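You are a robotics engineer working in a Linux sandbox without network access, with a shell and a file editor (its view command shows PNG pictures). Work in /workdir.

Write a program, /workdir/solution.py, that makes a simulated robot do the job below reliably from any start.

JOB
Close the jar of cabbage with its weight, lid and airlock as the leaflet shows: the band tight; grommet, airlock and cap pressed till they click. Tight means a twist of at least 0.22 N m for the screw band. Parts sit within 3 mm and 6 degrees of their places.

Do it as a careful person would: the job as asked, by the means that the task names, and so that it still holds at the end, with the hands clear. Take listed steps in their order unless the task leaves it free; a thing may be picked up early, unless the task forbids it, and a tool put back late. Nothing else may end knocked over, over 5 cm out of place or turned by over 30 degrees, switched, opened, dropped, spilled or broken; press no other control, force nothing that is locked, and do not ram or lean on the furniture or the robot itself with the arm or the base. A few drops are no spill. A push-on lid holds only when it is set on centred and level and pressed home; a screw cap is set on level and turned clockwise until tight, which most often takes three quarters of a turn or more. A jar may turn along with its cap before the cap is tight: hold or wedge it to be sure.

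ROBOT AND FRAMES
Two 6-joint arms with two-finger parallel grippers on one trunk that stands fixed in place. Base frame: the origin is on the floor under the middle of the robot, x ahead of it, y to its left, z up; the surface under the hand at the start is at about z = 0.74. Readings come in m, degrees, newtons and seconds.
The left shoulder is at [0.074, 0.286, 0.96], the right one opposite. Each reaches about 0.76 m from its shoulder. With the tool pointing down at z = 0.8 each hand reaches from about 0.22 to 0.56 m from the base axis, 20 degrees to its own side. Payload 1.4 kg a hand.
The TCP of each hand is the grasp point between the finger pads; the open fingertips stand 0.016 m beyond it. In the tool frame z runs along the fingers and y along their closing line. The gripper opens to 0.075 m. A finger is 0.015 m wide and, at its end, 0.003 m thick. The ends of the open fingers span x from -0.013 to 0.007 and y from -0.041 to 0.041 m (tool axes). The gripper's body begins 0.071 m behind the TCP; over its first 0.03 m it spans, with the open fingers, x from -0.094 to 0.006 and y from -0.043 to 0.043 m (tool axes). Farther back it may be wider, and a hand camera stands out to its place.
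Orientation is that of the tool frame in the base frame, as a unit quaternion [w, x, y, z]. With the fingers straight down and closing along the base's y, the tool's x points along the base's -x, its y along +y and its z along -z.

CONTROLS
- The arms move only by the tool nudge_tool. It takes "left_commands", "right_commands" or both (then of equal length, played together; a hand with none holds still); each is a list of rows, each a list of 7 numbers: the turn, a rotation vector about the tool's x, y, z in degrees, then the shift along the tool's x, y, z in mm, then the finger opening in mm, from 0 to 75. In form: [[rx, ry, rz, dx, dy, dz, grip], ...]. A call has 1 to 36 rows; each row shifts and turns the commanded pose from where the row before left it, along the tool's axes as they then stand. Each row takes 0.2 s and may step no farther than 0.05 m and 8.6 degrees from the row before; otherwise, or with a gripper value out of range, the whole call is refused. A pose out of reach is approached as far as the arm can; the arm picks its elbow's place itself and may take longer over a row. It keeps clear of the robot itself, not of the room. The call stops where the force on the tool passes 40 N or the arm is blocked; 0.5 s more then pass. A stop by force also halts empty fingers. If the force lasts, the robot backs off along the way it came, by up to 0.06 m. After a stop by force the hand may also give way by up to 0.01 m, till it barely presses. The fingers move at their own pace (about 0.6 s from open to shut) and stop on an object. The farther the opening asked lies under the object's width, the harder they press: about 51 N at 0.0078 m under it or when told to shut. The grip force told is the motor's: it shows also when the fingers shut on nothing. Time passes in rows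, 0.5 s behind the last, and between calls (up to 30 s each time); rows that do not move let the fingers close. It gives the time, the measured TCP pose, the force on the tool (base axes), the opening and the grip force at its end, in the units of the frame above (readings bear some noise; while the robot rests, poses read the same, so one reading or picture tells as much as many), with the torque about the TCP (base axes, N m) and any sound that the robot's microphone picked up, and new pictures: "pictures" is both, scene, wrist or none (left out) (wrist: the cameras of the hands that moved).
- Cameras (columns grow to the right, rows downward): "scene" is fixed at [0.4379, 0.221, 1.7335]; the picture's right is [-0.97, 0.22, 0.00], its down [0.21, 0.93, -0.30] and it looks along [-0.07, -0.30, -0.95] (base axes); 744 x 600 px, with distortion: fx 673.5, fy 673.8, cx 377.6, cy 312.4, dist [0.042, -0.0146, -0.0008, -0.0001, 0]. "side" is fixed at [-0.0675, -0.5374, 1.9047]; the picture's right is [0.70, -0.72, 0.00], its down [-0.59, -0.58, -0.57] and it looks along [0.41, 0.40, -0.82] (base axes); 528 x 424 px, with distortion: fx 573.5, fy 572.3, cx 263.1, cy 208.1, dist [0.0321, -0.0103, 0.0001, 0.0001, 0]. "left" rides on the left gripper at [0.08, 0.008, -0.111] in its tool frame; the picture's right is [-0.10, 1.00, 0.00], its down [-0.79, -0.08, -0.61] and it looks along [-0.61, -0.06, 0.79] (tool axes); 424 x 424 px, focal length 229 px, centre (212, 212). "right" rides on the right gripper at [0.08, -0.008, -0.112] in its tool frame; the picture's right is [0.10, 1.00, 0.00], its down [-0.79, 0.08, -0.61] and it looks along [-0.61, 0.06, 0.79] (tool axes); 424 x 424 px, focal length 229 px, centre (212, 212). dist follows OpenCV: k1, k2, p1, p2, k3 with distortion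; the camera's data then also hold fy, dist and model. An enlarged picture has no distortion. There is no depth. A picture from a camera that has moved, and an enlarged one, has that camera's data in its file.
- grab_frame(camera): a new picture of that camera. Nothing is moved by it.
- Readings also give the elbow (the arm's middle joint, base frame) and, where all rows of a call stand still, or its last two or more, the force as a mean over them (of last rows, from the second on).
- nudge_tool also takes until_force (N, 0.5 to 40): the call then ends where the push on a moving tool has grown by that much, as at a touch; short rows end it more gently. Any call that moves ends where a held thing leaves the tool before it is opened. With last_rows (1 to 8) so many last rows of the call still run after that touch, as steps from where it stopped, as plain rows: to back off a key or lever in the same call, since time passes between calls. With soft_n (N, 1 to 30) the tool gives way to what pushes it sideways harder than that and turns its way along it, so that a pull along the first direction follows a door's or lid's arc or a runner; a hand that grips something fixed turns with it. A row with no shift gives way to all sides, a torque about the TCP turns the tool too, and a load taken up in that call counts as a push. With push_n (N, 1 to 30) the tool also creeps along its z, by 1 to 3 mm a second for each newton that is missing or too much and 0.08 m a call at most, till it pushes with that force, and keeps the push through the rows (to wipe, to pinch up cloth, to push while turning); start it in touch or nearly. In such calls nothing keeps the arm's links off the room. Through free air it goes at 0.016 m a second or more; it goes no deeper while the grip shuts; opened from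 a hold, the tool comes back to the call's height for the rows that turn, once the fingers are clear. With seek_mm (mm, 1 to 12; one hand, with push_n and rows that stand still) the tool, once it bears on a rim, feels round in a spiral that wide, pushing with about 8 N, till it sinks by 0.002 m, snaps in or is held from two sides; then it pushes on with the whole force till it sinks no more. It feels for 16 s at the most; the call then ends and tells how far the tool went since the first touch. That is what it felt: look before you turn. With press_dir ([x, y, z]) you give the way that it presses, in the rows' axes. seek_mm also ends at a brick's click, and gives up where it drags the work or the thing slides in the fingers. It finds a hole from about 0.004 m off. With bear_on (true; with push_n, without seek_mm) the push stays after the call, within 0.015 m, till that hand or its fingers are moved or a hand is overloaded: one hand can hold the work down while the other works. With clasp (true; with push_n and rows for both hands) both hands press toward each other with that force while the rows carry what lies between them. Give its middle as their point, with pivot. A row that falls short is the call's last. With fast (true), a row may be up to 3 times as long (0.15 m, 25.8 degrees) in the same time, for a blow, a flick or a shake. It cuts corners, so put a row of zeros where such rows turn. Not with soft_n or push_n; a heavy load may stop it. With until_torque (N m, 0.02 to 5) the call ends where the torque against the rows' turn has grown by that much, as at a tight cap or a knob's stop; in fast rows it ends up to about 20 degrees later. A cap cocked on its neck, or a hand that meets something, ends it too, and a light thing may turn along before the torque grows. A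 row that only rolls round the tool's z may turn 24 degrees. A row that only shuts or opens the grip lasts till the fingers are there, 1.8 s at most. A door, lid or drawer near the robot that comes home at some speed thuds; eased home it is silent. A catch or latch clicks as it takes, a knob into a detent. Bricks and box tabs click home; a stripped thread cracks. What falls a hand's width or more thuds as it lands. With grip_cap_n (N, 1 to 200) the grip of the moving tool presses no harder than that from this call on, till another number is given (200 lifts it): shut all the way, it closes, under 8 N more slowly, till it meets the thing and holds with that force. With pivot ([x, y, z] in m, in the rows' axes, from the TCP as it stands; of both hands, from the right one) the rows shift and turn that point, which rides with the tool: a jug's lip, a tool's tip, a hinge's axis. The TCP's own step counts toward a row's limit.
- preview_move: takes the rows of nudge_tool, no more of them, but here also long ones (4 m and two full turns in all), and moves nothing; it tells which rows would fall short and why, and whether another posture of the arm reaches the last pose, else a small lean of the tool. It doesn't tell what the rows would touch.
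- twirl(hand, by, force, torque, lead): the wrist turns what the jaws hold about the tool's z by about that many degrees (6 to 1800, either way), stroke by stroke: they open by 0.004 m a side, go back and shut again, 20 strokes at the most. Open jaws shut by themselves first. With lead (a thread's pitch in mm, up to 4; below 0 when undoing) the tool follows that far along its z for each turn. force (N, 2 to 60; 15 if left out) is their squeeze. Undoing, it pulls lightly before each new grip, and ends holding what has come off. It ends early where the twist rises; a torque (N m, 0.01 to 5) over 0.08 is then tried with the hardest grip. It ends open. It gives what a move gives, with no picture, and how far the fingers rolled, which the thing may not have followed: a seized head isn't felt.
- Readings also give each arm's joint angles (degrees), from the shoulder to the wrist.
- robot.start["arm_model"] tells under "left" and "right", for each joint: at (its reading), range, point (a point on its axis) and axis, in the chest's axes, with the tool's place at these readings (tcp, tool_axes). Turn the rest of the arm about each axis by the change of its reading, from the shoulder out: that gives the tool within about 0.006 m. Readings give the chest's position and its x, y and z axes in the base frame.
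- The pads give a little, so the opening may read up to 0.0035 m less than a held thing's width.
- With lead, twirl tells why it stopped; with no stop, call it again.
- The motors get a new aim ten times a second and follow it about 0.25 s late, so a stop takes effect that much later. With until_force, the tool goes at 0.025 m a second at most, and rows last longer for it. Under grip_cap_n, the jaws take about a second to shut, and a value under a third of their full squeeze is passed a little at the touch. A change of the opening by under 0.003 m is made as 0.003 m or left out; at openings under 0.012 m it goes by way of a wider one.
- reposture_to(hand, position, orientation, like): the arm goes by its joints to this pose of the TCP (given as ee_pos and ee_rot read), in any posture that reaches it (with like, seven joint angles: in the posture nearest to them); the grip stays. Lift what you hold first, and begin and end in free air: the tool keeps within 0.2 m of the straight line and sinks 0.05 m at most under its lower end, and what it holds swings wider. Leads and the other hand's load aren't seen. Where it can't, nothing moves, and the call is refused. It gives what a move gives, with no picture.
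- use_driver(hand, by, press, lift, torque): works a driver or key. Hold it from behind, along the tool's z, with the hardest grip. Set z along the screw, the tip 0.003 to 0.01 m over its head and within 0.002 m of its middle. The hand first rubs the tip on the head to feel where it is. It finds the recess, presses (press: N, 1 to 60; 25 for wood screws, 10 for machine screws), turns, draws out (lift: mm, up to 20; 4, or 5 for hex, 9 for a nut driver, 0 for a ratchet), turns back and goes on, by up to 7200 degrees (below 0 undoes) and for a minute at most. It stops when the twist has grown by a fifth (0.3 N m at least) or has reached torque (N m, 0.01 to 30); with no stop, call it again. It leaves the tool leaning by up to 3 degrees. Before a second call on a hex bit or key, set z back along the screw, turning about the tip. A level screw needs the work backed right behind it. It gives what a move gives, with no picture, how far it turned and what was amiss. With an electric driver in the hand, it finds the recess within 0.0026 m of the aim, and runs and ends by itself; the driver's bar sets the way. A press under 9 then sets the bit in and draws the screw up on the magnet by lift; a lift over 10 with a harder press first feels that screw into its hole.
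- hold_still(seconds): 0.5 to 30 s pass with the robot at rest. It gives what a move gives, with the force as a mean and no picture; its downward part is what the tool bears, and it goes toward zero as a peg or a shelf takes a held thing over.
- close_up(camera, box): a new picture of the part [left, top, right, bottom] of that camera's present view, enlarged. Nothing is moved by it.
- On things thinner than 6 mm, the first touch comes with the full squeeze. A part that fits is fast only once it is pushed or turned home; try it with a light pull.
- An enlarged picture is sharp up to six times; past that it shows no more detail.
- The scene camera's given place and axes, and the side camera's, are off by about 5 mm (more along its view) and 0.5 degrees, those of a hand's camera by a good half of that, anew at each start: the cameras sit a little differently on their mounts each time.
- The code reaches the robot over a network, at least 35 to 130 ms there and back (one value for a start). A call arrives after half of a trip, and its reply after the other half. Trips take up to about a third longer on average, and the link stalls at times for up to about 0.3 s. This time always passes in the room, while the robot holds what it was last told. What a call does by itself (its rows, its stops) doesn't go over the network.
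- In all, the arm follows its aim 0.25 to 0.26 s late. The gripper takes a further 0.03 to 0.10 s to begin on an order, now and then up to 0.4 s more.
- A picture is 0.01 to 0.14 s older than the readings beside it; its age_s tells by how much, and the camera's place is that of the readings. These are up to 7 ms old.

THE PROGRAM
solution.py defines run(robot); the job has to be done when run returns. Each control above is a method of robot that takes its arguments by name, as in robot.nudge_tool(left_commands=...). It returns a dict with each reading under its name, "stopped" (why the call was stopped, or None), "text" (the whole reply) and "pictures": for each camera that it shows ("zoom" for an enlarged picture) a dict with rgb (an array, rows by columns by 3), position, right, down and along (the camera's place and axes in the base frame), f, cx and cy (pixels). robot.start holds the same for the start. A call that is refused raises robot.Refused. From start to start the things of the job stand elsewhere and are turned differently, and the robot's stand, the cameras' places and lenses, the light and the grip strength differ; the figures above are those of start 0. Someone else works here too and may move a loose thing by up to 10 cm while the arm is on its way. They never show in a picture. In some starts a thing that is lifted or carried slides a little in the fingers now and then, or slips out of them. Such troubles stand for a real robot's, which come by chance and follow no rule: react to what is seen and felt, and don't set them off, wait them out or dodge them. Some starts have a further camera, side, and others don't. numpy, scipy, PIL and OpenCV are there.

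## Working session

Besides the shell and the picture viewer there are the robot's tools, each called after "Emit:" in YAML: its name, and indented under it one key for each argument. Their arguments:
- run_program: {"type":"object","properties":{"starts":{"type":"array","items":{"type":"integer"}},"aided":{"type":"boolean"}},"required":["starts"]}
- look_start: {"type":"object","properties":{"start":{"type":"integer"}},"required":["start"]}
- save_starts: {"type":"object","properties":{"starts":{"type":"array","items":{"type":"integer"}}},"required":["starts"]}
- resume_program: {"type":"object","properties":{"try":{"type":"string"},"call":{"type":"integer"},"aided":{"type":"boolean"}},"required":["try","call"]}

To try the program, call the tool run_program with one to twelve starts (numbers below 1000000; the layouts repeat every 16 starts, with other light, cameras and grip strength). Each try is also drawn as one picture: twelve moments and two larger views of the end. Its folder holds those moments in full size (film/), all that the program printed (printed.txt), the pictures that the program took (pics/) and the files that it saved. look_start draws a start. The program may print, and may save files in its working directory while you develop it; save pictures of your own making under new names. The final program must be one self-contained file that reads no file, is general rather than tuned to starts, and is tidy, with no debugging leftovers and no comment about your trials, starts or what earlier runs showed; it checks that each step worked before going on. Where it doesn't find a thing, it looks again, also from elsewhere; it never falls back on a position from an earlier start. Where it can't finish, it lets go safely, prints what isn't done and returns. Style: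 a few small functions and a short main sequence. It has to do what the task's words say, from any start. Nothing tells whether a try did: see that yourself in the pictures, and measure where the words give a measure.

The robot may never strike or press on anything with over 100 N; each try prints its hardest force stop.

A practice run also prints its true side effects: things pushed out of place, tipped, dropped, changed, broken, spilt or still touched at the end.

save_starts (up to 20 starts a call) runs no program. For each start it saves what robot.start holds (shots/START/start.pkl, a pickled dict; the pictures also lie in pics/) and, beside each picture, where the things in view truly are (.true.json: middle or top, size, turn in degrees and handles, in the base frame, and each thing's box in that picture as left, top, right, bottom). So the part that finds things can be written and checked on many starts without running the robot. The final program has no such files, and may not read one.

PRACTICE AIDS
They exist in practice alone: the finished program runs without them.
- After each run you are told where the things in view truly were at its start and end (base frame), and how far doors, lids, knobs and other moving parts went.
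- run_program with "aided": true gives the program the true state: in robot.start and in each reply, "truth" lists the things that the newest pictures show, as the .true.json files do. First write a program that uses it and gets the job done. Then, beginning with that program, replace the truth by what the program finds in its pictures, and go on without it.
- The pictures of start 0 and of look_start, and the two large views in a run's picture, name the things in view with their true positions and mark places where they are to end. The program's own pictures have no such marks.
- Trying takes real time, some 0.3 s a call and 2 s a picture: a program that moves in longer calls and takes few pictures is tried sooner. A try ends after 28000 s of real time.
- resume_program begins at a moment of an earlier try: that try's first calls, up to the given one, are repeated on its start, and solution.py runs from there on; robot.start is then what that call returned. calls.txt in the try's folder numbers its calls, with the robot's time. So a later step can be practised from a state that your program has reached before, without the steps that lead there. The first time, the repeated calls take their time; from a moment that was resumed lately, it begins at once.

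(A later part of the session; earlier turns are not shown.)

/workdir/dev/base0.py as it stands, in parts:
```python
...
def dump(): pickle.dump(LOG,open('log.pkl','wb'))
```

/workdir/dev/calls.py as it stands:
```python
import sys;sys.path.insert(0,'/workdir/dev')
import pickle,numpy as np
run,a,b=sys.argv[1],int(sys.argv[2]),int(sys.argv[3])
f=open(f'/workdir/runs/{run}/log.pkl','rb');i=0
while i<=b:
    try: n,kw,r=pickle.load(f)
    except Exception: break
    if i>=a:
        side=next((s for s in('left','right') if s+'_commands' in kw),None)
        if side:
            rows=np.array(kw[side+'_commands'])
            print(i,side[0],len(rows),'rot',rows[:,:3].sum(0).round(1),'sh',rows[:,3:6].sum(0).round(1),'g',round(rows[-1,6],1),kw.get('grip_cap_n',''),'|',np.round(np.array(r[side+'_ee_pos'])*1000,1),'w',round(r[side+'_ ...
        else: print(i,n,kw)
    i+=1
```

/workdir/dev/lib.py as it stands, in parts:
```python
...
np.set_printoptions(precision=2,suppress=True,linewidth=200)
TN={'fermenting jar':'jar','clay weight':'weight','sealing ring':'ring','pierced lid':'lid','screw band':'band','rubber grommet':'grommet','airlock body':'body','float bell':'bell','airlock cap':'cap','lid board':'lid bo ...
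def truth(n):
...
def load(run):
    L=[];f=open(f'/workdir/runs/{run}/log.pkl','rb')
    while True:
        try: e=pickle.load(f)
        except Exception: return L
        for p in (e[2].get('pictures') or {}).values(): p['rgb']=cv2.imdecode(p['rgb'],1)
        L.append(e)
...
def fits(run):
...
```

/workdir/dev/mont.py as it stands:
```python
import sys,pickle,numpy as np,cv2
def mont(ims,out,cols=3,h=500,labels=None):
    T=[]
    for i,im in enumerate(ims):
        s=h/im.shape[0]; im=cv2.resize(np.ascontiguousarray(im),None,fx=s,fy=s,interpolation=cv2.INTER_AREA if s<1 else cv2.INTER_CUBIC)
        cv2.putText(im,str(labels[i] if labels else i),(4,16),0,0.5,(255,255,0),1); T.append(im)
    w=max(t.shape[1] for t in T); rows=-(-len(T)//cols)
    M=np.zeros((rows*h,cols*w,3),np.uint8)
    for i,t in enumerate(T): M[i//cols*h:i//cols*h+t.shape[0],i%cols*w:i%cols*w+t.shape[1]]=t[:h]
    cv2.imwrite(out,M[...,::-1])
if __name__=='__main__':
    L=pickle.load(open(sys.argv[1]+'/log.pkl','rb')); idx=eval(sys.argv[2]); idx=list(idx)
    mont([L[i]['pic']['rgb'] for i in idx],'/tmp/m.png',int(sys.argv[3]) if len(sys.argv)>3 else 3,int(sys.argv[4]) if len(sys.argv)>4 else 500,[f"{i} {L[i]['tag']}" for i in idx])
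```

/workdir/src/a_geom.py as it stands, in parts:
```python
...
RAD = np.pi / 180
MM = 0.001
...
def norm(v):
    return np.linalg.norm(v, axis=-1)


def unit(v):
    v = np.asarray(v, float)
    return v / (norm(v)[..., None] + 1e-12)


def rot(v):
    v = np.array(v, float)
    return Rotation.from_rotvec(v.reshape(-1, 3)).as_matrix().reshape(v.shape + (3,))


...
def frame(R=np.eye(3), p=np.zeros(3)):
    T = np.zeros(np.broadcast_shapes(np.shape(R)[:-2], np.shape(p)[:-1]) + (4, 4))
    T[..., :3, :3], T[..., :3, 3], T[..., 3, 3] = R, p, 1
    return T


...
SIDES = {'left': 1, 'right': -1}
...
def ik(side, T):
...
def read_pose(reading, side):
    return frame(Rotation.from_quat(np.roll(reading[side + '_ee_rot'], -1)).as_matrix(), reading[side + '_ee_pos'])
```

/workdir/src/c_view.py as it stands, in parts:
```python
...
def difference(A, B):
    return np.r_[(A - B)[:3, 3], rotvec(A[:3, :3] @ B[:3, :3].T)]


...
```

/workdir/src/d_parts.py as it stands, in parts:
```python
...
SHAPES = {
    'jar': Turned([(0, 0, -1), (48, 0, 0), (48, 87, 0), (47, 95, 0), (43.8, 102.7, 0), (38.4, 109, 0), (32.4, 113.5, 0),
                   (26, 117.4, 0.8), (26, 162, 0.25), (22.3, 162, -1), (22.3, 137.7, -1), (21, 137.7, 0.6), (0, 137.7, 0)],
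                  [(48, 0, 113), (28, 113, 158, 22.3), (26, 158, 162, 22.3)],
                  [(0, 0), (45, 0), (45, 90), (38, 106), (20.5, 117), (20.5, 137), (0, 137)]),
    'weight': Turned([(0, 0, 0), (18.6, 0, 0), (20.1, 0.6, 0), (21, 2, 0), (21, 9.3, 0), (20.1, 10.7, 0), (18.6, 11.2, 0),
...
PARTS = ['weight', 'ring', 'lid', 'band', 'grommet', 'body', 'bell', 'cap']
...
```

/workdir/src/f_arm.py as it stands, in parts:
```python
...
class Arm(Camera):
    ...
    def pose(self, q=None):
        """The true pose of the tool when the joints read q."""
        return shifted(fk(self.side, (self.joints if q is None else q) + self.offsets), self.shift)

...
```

```bash
cd /workdir; cat > /tmp/a.py <<'E'
exec(open('/workdir/dev/lib.py').read())
for d in sorted(glob.glob('/workdir/runs/0[123]*_start*')):
    if not os.path.exists(d+'/log.pkl') or int(os.path.basename(d)[:3])<13 or 15<=int(os.path.basename(d)[:3])<=28: continue
    f=open(d+'/log.pkl','rb');last={};i=-1;ev=[]
    while i<260:
        try: n,kw,r=pickle.load(f)
        except Exception: break
        i+=1
        for t in r.get('truth') or []:
            k=TN.get(t['name'],t['name']);c=np.array(t.get('centre',[0,0,0]))
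            if k in last and norm(c-last[k])>.025 and c[2]<.83 and abs(c[2]-last[k][2])<.02 and (k not in PARTS or i<130 and k not in('weight','ring')): ev.append(f'{i} {k} {last[k][:2]}->{c[:2]}')
            last[k]=c
    if ev: print(os.path.basename(d),int(d.split('start')[1])%16,ev)
E
python3 /tmp/a.py
```

```text
013_start10 10 ['33 jar [0.49 0.03]->[ 0.51 -0.03]']
030_start52 4 ['58 body [ 0.41 -0.38]->[ 0.34 -0.4 ]']
030_start57 9 ['36 jar [ 0.41 -0.09]->[ 0.45 -0.12]']
030_start60 12 ['46 jar [ 0.44 -0.02]->[ 0.5  -0.04]']
032_start66 2 ['35 jar [ 0.45 -0.11]->[ 0.51 -0.11]']
```

```bash
cd /workdir; cat > dev/cmdq.py <<'E'
exec(open('/workdir/dev/lib.py').read())
run,a,b=sys.argv[1],int(sys.argv[2]),int(sys.argv[3]);np.set_printoptions(precision=1)
f=open(f'/workdir/runs/{run}/log.pkl','rb');i=-1
while i<b:
    n,kw,r=pickle.load(f);i+=1
    if i==0: aim={s:read_pose(r,s) for s in SIDES}
    for s in SIDES:
        if s+'_commands' in kw:
            for row in kw[s+'_commands']: aim[s]=aim[s]@frame(rot(np.array(row[:3])*RAD),np.array(row[3:6])*MM)
            if r['stopped'] or 'now the measured' in r['text']: aim[s]=read_pose(r,s)
            q=np.array(r[s+'_joint angles'])[[0,1,3,4,5,6]];q[4]=90-q[4]
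            if i>=a: print(i,s[0],'cmd',ik(s,aim[s])/RAD,'read',q,'d',difference(read_pose(r,s),aim[s])[:3]/MM,'F',r[s+'_force'])
E
python3 dev/cmdq.py 032_start68 690 738 | awk 'NR%2==1'; python3 dev/cmdq.py 032_start72 762 769;python3 dev/cmdq.py 032_start72 823 827
```

```text
690 l cmd [ 73.8 -13.8  95.3  67.6  -1.1   1.1] read [-74.  -14.   96.5  67.1   1.6  -1.5] d [-0.2 -1.1 -4.8] F [-0.6, -0.4, -0.6]
692 r cmd [29.5 43.9 30.1 83.  -5.9 14.3] read [30.2 44.1 29.3 81.9 -6.4 14.4] d [3.8 6.9 3.7] F [-3.3, -1.8, -2.3]
694 r cmd [29.2 45.7 28.8 84.9 -5.9 14.4] read [29.6 45.8 27.3 81.4 -6.3 14.7] d [13.9 11.   9.6] F [-0.9, -1.1, -0.3]
696 r cmd [29.4 45.7 27.2 88.  -6.  14.1] read [29.7 45.6 27.6 81.9 -6.2 14.6] d [20.2 14.2  4.3] F [0.1, -1.0, -1.8]
698 r cmd [29.5 45.7 28.4 87.9 -6.2 13.7] read [29.8 45.5 27.9 81.8 -6.3 14.4] d [21.4 15.2  9.4] F [-2.6, -1.1, -2.2]
700 r cmd [29.5 45.9 26.3 88.  -6.3 13.9] read [29.8 45.2 26.7 81.5 -6.3 14.5] d [21.  15.1 10.6] F [-3.6, -2.1, -2.2]
702 r cmd [29.5 46.  26.1 88.  -6.  14. ] read [29.8 45.4 26.7 81.4 -6.4 14.5] d [21.2 14.3  8.2] F [-2.8, -1.6, -3.1]
704 r cmd [29.4 45.9 26.7 88.  -6.  14.1] read [29.8 46.  26.3 81.4 -6.4 14.5] d [23.1 16.1  7.4] F [0.4, 0.7, -1.1]
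707 r cmd [29.3 40.8 41.  76.5 -5.9 13.9] read [29.6 41.6 39.2 78.  -6.3 14.4] d [-1.3  1.3  1.9] F [-2.8, -0.6, -1.7]
709 r cmd [29.4 40.6 40.6 76.  -5.9 13.8] read [29.7 41.6 38.3 77.4 -6.1 14.3] d [-0.2  2.6  2.3] F [1.9, 1.4, 1.1]
711 r cmd [29.4 40.3 41.4 75.7 -6.1 14.2] read [29.7 41.7 39.2 77.2 -6.3 14.3] d [-0.3  2.2 -1. ] F [-1.6, -0.2, -1.0]
713 r cmd [29.3 40.2 40.7 76.  -5.9 14.1] read [29.6 41.4 39.5 76.7 -6.2 14.4] d [ 0.4  2.1 -4.1] F [1.7, 2.1, 0.7]
715 r cmd [29.5 40.1 40.6 76.4 -6.1 14.1] read [29.6 41.3 39.5 76.7 -6.2 14.4] d [ 1.7  2.5 -4.9] F [1.5, 1.2, 1.2]
718 r cmd [29.6 40.1 41.1 76.  -6.2 14.1] read [29.8 41.3 39.9 76.8 -6.5 14.4] d [ 0.1  2.  -4.1] F [2.2, 0.8, -0.2]
720 r cmd [29.5 40.  41.8 75.2 -5.9 14.1] read [29.6 41.  41.  75.7 -6.3 14.4] d [ 0.6  0.9 -4.9] F [3.6, 2.2, 1.5]
722 r cmd [29.6 40.  42.4 74.7 -5.9 14. ] read [29.7 41.1 41.2 75.5 -6.3 14.4] d [ 0.4  1.1 -3.5] F [2.3, 1.7, 0.4]
724 r cmd [29.6 40.  42.6 74.8 -6.  13.9] read [29.8 41.  40.6 76.1 -6.3 14.3] d [0.2 1.1 1.2] F [-2.6, -1.5, -1.6]
726 r cmd [29.5 40.  43.  74.3 -5.9 14.3] read [29.6 41.  41.3 75.4 -6.3 14.5] d [ 0.3  0.5 -1. ] F [3.6, 2.1, 2.4]
728 r cmd [29.4 40.  42.4 74.8 -5.8 14.1] read [29.6 40.7 42.1 75.1 -6.2 14.5] d [ 0.2  0.8 -3.4] F [-2.4, -1.5, -1.1]
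731 r cmd [29.2 39.9 42.1 74.9 -5.8 13.8] read [29.6 40.6 40.9 75.8 -6.2 14.5] d [-0.7  1.9 -0.1] F [-2.5, -0.4, -1.1]
733 r cmd [29.3 40.  43.2 74.2 -5.9 13.7] read [29.5 40.7 41.6 75.2 -6.2 14.2] d [-0.1  1.4  1.4] F [-1.3, -0.6, -0.5]
735 r cmd [29.4 38.8 46.9 71.6 -6.  13.8] read [29.7 39.3 44.7 72.8 -6.3 14.2] d [0.4 2.5 5.9] F [3.2, 1.8, 5.1]
737 r cmd [29.4 40.5 46.  73.7 -5.9 13.8] read [29.6 39.5 44.7 73.4 -6.6 14.2] d [ 3.6  2.4 15.3] F [-1.2, 0.0, 3.6]
762 r cmd [  6.5  41.   89.   19.7  29.  -43.9] read [  6.2  40.3  89.4  19.8  28.8 -43.7] d [-0.4 -3.8  3.2] F [-0.7, -0.2, 0.8]
765 r cmd [12.2 69.8 29.  68.9  4.5  9.8] read [12.  67.7 31.  67.4  4.8  9.6] d [ 3.5 -0.7  9.5] F [-5.5, -1.0, -0.5]
768 l cmd [ 79.5 -15.2  98.7  67.   -2.1   0.4] read [-79.1 -14.6  97.4  67.5   1.7   0. ] d [1.3 1.8 3.6] F [-0.6, -0.3, 1.1]
769 r cmd [12.3 69.7 28.8 68.7  5.   9.6] read [12.1 69.2 30.2 67.9  4.8  9.6] d [-0.2 -1.7 -1.2] F [-1.6, -0.9, 0.3]
823 r cmd [12.1 71.4 26.1 70.6  4.   9.8] read [12.1 68.7 29.2 68.6  4.3  9.5] d [ 3.2  0.9 10.6] F [-4.5, -1.2, 0.2]
824 r cmd [12.  69.9 30.6 68.9  4.1 10. ] read [12.1 70.7 33.8 69.   4.1  9.8] d [-15.8  -2.6 -20.8] F [3.5, 0.7, -1.3]
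827 r cmd [12.3 82.2 13.8 73.8  4.2 10.2] read [12.2 73.1 31.2 66.2  3.9 10.1] d [-10.5  -3.6   3.9] F [-31.3, -6.7, 8.0]
```

```bash
cd /workdir; sed -n '/===== lid/,/===== band/p' runs/032_start67/out.txt | grep -v "measure\|register" | head -12 | cut -c1-165; echo; sed -n '/===== weight/,/===== ring/p' runs/032_start78/out.txt | grep -v "measure" | head -34 | cut -c1-165; echo;  sed -n '/===== bell/,/===== cap/p' runs/032_start68/out.txt | grep -v "register\|measure body" | cut -c1-165; echo; sed -n '/===== band/,/===== grommet/p' runs/032_start77/out.txt | grep -v "measure\|register" | head -9 | cut -c1-165;  sed -n '/===== grommet/,$p' runs/032_start78/out.txt | grep "located\|plan" | head -4 | cut -c1-165;
```

```text
===== lid 197 cpu 53
  [203] jar 0.7 [ 0.16 -0.18] [0.417, -0.059, 0.821] 156.0 0
  [209] recognise lid 2 sh 0.90 ev 4.7 riv 1.8 t0 [0.33 0.08]
  [209] located lid [-81.8 136.8  18. ] t0 TRUE [-81. 137.  18.] t0
  [209] plan right lean 12 w 25.0 [-1.13 -1.25 17.76] value 2.66 None
  [214] aim lid 0.78 [-81.7 136.8  18.7] t0 TRUE [-81. 137.  18.] t0
lid: the fingers did not get the lid
  [232] jar 0.7 [-0.01  0.01] [0.417, -0.059, 0.821] 156.0 0
  [238] recognise lid 2 sh 0.27 ev -1.3 riv -1.4 t180 [0.32 0.06]
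  [242] recognise lid 1 sh 0.80 ev 2.4 riv 1.2 t0 [0.43 0.09]
  [247] recognise lid 2 sh 0.89 ev 5.0 riv 1.6 t0 [0.43 0.09]
  [247] located lid [ 14.5 151.7  18.2] t0 TRUE [ 16. 151.  18.] t0

===== weight 48 cpu 27
  [51] jar 0.59 [0.03 0.14] [0.488, -0.047, 0.821] -85.0 0
  [57] recognise weight 2 sh 0.73 ev 1.8 riv 0.2 t49 [0.55 0.11]
  [57] located weight [ 61.8 152.8  11.9] t49 TRUE [ 62. 152.  10.] t48
  [57] plan left lean 48 w 14.0 [-3.13  3.48 17.85] value 1.77 None
  [60] aim weight 0.9 [ 63.9 152.4  10.3] t48 TRUE [ 62. 152.  10.] t48
  [80] took weight width 12.9 22.7
  [82] register left 0.49 [-5.26  2.98  4.37]
  [84] register left 0.47 [-4.81  7.3   2.  ]
  [85] register right 0.57 [-1.66 -6.27  0.29]
weight: the jar is not seen where it was
  [104] jar 0.59 [-0.01  0.02] [0.488, -0.047, 0.821] -85.0 0
  [114] lowered, left -0.4 [-1.6  0.5 -0.3 -0.1 -0.1  0. ]
  [119] jar 0.59 [-0.01 -0.03] [0.488, -0.047, 0.821] -85.0 0
  [124] recognise weight 2 sh 0.80 ev 2.4 riv 0.5 t0 [ 0.31 -0.09]
  [124] located weight [-177.6  -42.5    0.1] t0 TRUE [-178.  -42.   -1.] t0
  [124] plan right lean 18 w 14.0 [-0.8  -0.58 18.74] value 2.33 None
  [127] aim weight 0.83 [-177.8  -41.8    0.6] t0 TRUE [-178.  -42.   -1.] t0
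weight: the fingers did not get the weight
  [144] jar 0.59 [0.04 0.01] [0.488, -0.047, 0.821] -85.0 0
  [149] recognise weight 2 sh 0.88 ev 2.5 riv 0.5 t0 [ 0.32 -0.08]
  [149] located weight [-174.9  -37.4   -0.1] t0 TRUE [-175.  -37.   -1.] t0
  [149] plan right lean 18 w 14.0 [-0.8  -0.58 18.74] value 2.33 None
  [152] aim weight 0.82 [-175.8  -36.8    1.1] t0 TRUE [-175.  -37.   -1.] t0
  [167] took weight width 12.9 23.3
  [169] register right 0.62 [-3.32 -0.23 -1.58]
  [172] register right 0.6 [ 0.13 -0.   -0.2 ]
  [173] register left 0.67 [-1.    2.22  0.43]
  [179] register right 0.57 [ 0.33 -0.44 -0.03]
  [180] register left 0.67 [-0.31  0.43  0.32]
  [189] register right 0.55 [ 0.28 -0.46  0.62]
  [190] register left 0.66 [-0.08 -0.01 -0.02]
  [200] lowered, left -0.6 [-0.7 -0.9 -1.1 -0.3  0.3 -0.2]
  [203] register left 0.53 [-0.91  2.46  0.31]

===== bell 898 cpu 104
  [903] jar 0.52 [-0.36 -0.16] [0.478, -0.076, 0.821] -21.0 0
  [908] recognise bell 2 sh 0.78 ev 3.4 riv 0.6 t0 [ 0.52 -0.27]
  [908] located bell [  36.1 -197.7   17.8] t0 TRUE [  33. -199.   18.] t0
  [908] plan right lean 24 w 22.0 [-2.58  0.   23.73] value 1.8 None
  [911] aim bell 0.84 [  39.8 -197.7   15.2] t0 TRUE [  33. -199.   18.] t0
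  [925] took bell width 20.9 12.8
  [931]   measure bell [0.83, 0.68] moved [-0.6 -0.2  0.9  0.4 -0.8] at [ -3.8   2.  267.9] t2 TRUE [ -4.   2. 268.] t1
  [946]   measure bell [0.78, 0.65] moved [-0.2  0.1  0.3 -1.1  0.4] at [  0.3   1.4 251. ] t1 TRUE [  0.   1. 251.] t1
  [950]   measure bell [0.82, 0.66] moved [ 0.1 -0.1 -0.1  1.   0.1] at [  0.6   0.7 251.5] t1 TRUE [  0.   1. 252.] t1
  [958] lowered, left -0.6 [-0.6 -0.6 -0.3 -0.3 -0.   0.1]
  [962]   measure bell [0.62, 0.6] moved [ 1.  -2.9 -0.2  1.   0.7] at [  2.2  -2.7 198.8] t1 TRUE [  2.  -2. 199.] t2
  [962]   measure bell [0.62, 0.6] moved [ 1.  -2.9 -0.2  1.   0.7] at [  2.2  -2.7 198.8] t1 TRUE [  2.  -2. 199.] t2
  [962] INSPECT bell [ 3.  26.8  1.3] TRUE [  2.  -2. 199.] t2
bell: the bell sits askew
  [969] jar 0.57 [0.29 0.01] [0.478, -0.076, 0.821] -21.0 0
  [975]   measure bell [0.73, 0.77] moved [ 0.7 -2.5  0.1  2.5  1.6] at [  1.9  -2.4 199.1] t3 TRUE [  2.  -2. 199.] t2
  [975]   measure bell [0.6, 0.75] moved [-0.6 -3.7  0.6  2.6  1.7] at [  0.7  -3.5 199.7] t3 TRUE [  2.  -2. 199.] t2
  [975] INSPECT bell [ 2.6 27.1  2.9] TRUE [  2.  -2. 199.] t2
===== cap 975 cpu 117

===== band 240 cpu 48
  [247] jar 0.57 [-0.25 -0.15] [0.568, -0.128, 0.821] -14.0 0
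  [252] recognise band 2 sh 0.85 ev 6.2 riv 2.1 t0 [0.44 0.16]
  [252] located band [-131.7  277.    16.5] t0 TRUE [-130.  276.   18.] t0
  [252] plan right lean 24 w 60.0 [-0.91 -1.01 11.49] value 2.38 None
  [257] aim band 0.9 [-131.2  278.2   18.3] t0 TRUE [-130.  276.   18.] t0
  [271] took band width 58.8 22.6
band: the left arm has no clear way
  [278] jar 0.61 [0.3  0.21] [0.568, -0.128, 0.821] -14.0 0
  [685] located grommet [  65.2 -229.6    0. ] t180 TRUE [  65. -230.   -0.] t180
  [685] plan right lean 144 w 14.0 [  0.99  -9.43 -13.69] value -0.69 (array([0.4 , 0.18, 0.77]), array([0.71, 0.71, 0.  ]))
  [721] located grommet [-78.9 294.3   2. ] t90 TRUE [-78. 294.   2.] t90
  [730] located grommet [-78.9 294.3   2.1] t90 TRUE [-78. 294.   2.] t90
```

```bash
cd /workdir; python3 dev/calls.py 032_start78 128 141 | cut -c1-150; grep -h "INSPECT bell" runs/03[12]*/out.txt | cut -c1-100; cat > /tmp/a.py <<'E'
import pickle
f=open('/workdir/runs/032_start68/log.pkl','rb')
for i in range(900):
    n,kw,r=pickle.load(f)
    if r.get('heard') or 'pop' in r.get('text',''): print(i,r.get('heard'))
    if i in(600,626,689,750,752,760,765,897,903):
        print(i,[(t['name'],t['centre']) for t in r.get('truth') or [] if t['name'] in('rubber grommet','airlock body','pierced lid')])
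E
python3 /tmp/a.py; grep "measure grommet\|INSPECT" runs/032_start68/out.txt | tail -12 | cut -c1-150
```

```text
128 r 5 rot [ 0.1 -0.2 -0.2] sh [-2.7  2.8 36.2] g 24.0  | [306.3 -94.8 791.7] w 24.1 0.0 [0.7, 0.4, 0.8]  
129 r 1 rot [ 0.4 -0.1 -0.1] sh [0.9 0.1 2.2] g 24.0  | [306.4 -94.  789.1] w 24.1 0.0 [-1.0, -0.9, 1.0]  
130 r 3 rot [-0.  0.  0.] sh [-0.5  0.4 22.2] g 24.0  | [310.5 -90.8 768.1] w 24.1 0.1 [-1.0, -0.5, 2.3]  
131 r 1 rot [-0.1  0.1  0.1] sh [-1.1 -0.7  0.4] g 24.0  | [311.1 -91.2 766.9] w 24.1 0.1 [-1.6, -0.4, 1.7]  
132 r 1 rot [-0.  0.  0.] sh [-0.1  0.   3. ] g 24.0  | [311.  -91.4 766.3] w 24.1 0.1 [-1.9, -1.1, 2.8]  
133 r 1 rot [-0.1 -0.1 -0. ] sh [-1.6  0.1  1.5] g 24.0  | [311.2 -91.4 766.3] w 24.1 0.1 [-2.2, -1.1, 2.9]  
134 r 1 rot [-0.  -0.4 -0. ] sh [-1.5  0.2  1.5] g 24.0  | [311.7 -91.4 766.2] w 24.1 0.0 [-2.0, -0.9, 4.5]  
135 r 1 rot [-0.1 -0.7 -0.2] sh [-1.2  0.5  1.3] g 24.0  | [311.2 -90.5 766. ] w 24.1 0.1 [-1.7, -1.4, 6.1]  
136 r 1 rot [-0.  -0.3 -0.1] sh [ 0.1 -0.6  0.8] g 24.0  | [311.7 -90.9 765.9] w 24.1 0.0 [-1.6, -1.5, 8.1]  
137 r 1 rot [-0.  0. -0.] sh [0. 0. 0.] g 9.0 25 | [320.7 -83.9 765.9] w 9.1 0.1 [0.1, -0.3, 5.8]  
138 r 2 rot [-0.  0. -0.] sh [0. 0. 0.] g 9.0  | [320.7 -83.9 765.8] w 9.1 0.2 [-1.0, -1.1, 2.7]  
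139 r 1 rot [-0.  0. -0.] sh [0. 0. 0.] g 24.0  | [320.7 -83.6 766.1] w 24.1 0.1 [-0.6, -0.1, 2.7]  
140 l 1 rot [0.3 0.6 0.2] sh [ 2.3 -1.9  4. ] g 24.0  | [ 107.8  559.7 1081.5] w 23.8 0.1 [-0.2, 1.1, 0.4]  
141 r 2 rot [-0.  -2.5 -0.1] sh [-10.    0.5   2.1] g 24.0  | [328.3 -78.1 766.8] w 24.1 0.0 [0.8, 0.3, 1.5]  
  [734] INSPECT bell [ 0.3 27.1  1.5] TRUE [  1.   0. 199.] t0
  [846] INSPECT bell [ 2.5 26.8  1.2] TRUE [  2.   2. 199.] t0
  [936] INSPECT bell [ 2.6 27.1  2. ] TRUE [ -2.  -1. 199.] t2
  [840] INSPECT bell [ 2.5 27.1  2.6] TRUE [ -1.  -3. 199.] t0
  [962] INSPECT bell [ 3.  26.8  1.3] TRUE [  2.  -2. 199.] t2
  [975] INSPECT bell [ 2.6 27.1  2.9] TRUE [  2.  -2. 199.] t2
  [828] INSPECT bell [ 2.5 27.   1.4] TRUE [ -1.  -2. 199.] t3
600 [('pierced lid', [0.479, -0.076, 0.909]), ('rubber grommet', [0.479, -0.076, 0.919]), ('airlock body', [0.411, -0.382, 0.757])]
625 snap
626 [('pierced lid', [0.479, -0.076, 0.909]), ('rubber grommet', [0.479, -0.076, 0.918]), ('airlock body', [0.411, -0.382, 0.757])]
689 [('pierced lid', [0.479, -0.076, 0.909]), ('rubber grommet', [0.479, -0.076, 0.918]), ('airlock body', [0.479, -0.076, 0.951])]
750 [('pierced lid', [0.479, -0.076, 0.909]), ('rubber grommet', [0.479, -0.076, 0.918]), ('airlock body', [0.48, -0.079, 0.95])]
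752 [('pierced lid', [0.479, -0.076, 0.909]), ('rubber grommet', [0.479, -0.076, 0.918]), ('airlock body', [0.477, -0.077, 0.951])]
756 pop
760 [('pierced lid', [0.479, -0.076, 0.909]), ('rubber grommet', [0.479, -0.076, 0.919]), ('airlock body', [0.479, -0.076, 0.952])]
765 [('pierced lid', [0.479, -0.076, 0.909]), ('rubber grommet', [0.479, -0.076, 0.919]), ('airlock body', [0.479, -0.076, 0.952])]
896 snap, snap
897 [('pierced lid', [0.479, -0.076, 0.909]), ('rubber grommet', [0.479, -0.076, 0.918]), ('airlock body', [0.479, -0.076, 0.949])]
  [573]   measure grommet [0.93, 0.8] moved [-0.3 -0.1 -0.1 -0.   0.1] at [  0.4   0.1 170.3] t0 TRUE [  1.   0. 170.] t0
  [573]   measure grommet [0.93, 0.8] moved [-0.2 -0.1 -0.1 -0.   0.1] at [  0.4   0.1 170.3] t0 TRUE [  1.   0. 170.] t0
  [573] INSPECT grommet [0.3 9.4 0.1] TRUE [  1.   0. 170.] t0
  [657]   measure grommet [0.92, 0.82] moved [0.2 0.1 0.  0.1 0.1] at [  0.6   0.1 168.9] t0 TRUE [  1.   0. 170.] t0
  [666]   measure grommet [0.87, 0.82] moved [0.  0.  0.1 0.2 0.2] at [  0.7   0.2 169. ] t0 TRUE [  1.   0. 170.] t0
  [677]   measure grommet [0.85, 0.76] moved [ 0.  -0.   0.   0.1  0.2] at [  0.7   0.2 169. ] t1 TRUE [  1.   0. 170.] t0
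  [689] INSPECT body [0.1 4.7 0.4] TRUE [  1.   0. 174.] t0
  [765] INSPECT body [0.2 6.  0.7] TRUE [  1.   0. 175.] t0
  [837] INSPECT body [0.5 5.7 1.1] TRUE [  1.   0. 175.] t0
  [962] INSPECT bell [ 3.  26.8  1.3] TRUE [  2.  -2. 199.] t2
  [975] INSPECT bell [ 2.6 27.1  2.9] TRUE [  2.  -2. 199.] t2
  [1107] INSPECT cap [ 0.2 67.3  0.5] TRUE [  1.   0. 239.] t0
```

```bash
cd /workdir; cat > /tmp/a.py <<'E'
exec(open('/workdir/dev/lib.py').read())
import re
for d in sorted(glob.glob('/workdir/runs/03[12]_start*')):
    t=open(d+'/out.txt').read()
    if 'INSPECT bell' not in t: continue
    t=t[t.index('===== bell'):];side=re.search(r'plan (\w+)',t).group(1);n0=int(re.search(r'\[(\d+)\] lowered',t).group(1))
    at=lambda l:np.array(re.search(r' at \[(.*?)\]',l).group(1).split(),float)
    L=t.split('\n');k=next(i for i,l in enumerate(L) if 'INSPECT bell' in l);end=at(L[k-1]);body=at([l for l in L[:k] if 'measure body' in l][-1])
    f=open(d+'/log.pkl','rb');i=-1;S=[]
    while True:
        try: n,kw,r=pickle.load(f)
        except Exception: break
        i+=1;T={x['name']:np.array(x['centre'])*1000 for x in r.get('truth') or []}
        if i==n0: R=read_pose(r,side)[:3,:3];ax=unit(-R[:,0]*[1,1,0])[:2];ay=R[:2,1]
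        if 'float bell' in T and 'airlock body' in T: last=(T['float bell']-T['airlock body']).round()
        if n0-1<=i<=n0+2: S.append(last[:2])
    print(d[-2:],side,'offset fwd/toolY',round((end-body)[:2]@ax,1),round((end-body)[:2]@ay,1),'true seq',*S,'end',last)
E
python3 /tmp/a.py
```

```text
73 right offset fwd/toolY 0.5 -0.1 true seq [0. 0.] [0. 0.] [0. 0.] [0. 0.] end [0. 1. 6.]
75 left offset fwd/toolY 0.5 2.6 true seq [-2. -2.] [-2. -2.] [1. 1.] [1. 2.] end [1. 2. 6.]
64 right offset fwd/toolY -2.2 0.6 true seq [-1.  0.] [-2. -1.] [-1.  0.] [-2. -1.] end [-2. -1.  6.]
67 right offset fwd/toolY -1.6 -2.1 true seq [-1. -2.] [-1. -2.] [ 0. -2.] [ 0. -3.] end [ 0. -3.  6.]
68 right offset fwd/toolY -0.3 -3.2 true seq [ 0. -3.] [ 0. -3.] [ 1. -2.] [ 1. -3.] end [ 0. -3.  6.]
76 right offset fwd/toolY -2.2 -1.1 true seq [-2. -1.] [-1. -2.] [-2. -1.] [ 0. -2.] end [-1. -3.  6.]
```

```bash
cd /workdir
cat > dev/g0.py <<'E'
exec(open('/workdir/dev/lib.py').read())
import re
out=[];rng=np.random.default_rng(0)
for d in sorted(glob.glob('/workdir/runs/03[12]_start*')):
    run=os.path.basename(d);sh={int(m.group(1)):np.array(m.group(2).split(),float)*MM for m in re.finditer(r'\[(\d+)\] register \w+ \S+ \[(.*)\]',open(d+'/out.txt').read())}
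    nom=None;seen={}
    for who,name,V,T,m in fits(run):
        if who!='register': continue
        v=V[0]
        if v.n in sh: nom=frame(p=m.pose[:3,3]-sh[v.n])
        s=norm((m.pose-nom)[:3,3])/MM;key=(len(name),tuple((v.R[:,2]*4).round()))
        if s>5 or m.share<.5 or key not in seen and rng.random()<.5:
            seen[key]=1;out.append((run[-2:],v.n,np.uint8(np.clip(v.rgb,0,255).round()),v.camera,v.f,v.centre,[(next((k for k,x in SHAPES.items() if x is a),None) or 2*a.half,b) for a,b in v.screens],name,nom,tuple(m)))
pickle.dump(out,open('/workdir/dev/reg.pkl','wb'));print(len(out))
E
time python3 dev/g0.py; ls -la dev/reg.pkl
```

```text
286
-rw-r--r-- 1 agent agent 154779452 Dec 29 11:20 dev/reg.pkl
real	0m31.459s
user	0m27.196s
sys	0m2.962s
```

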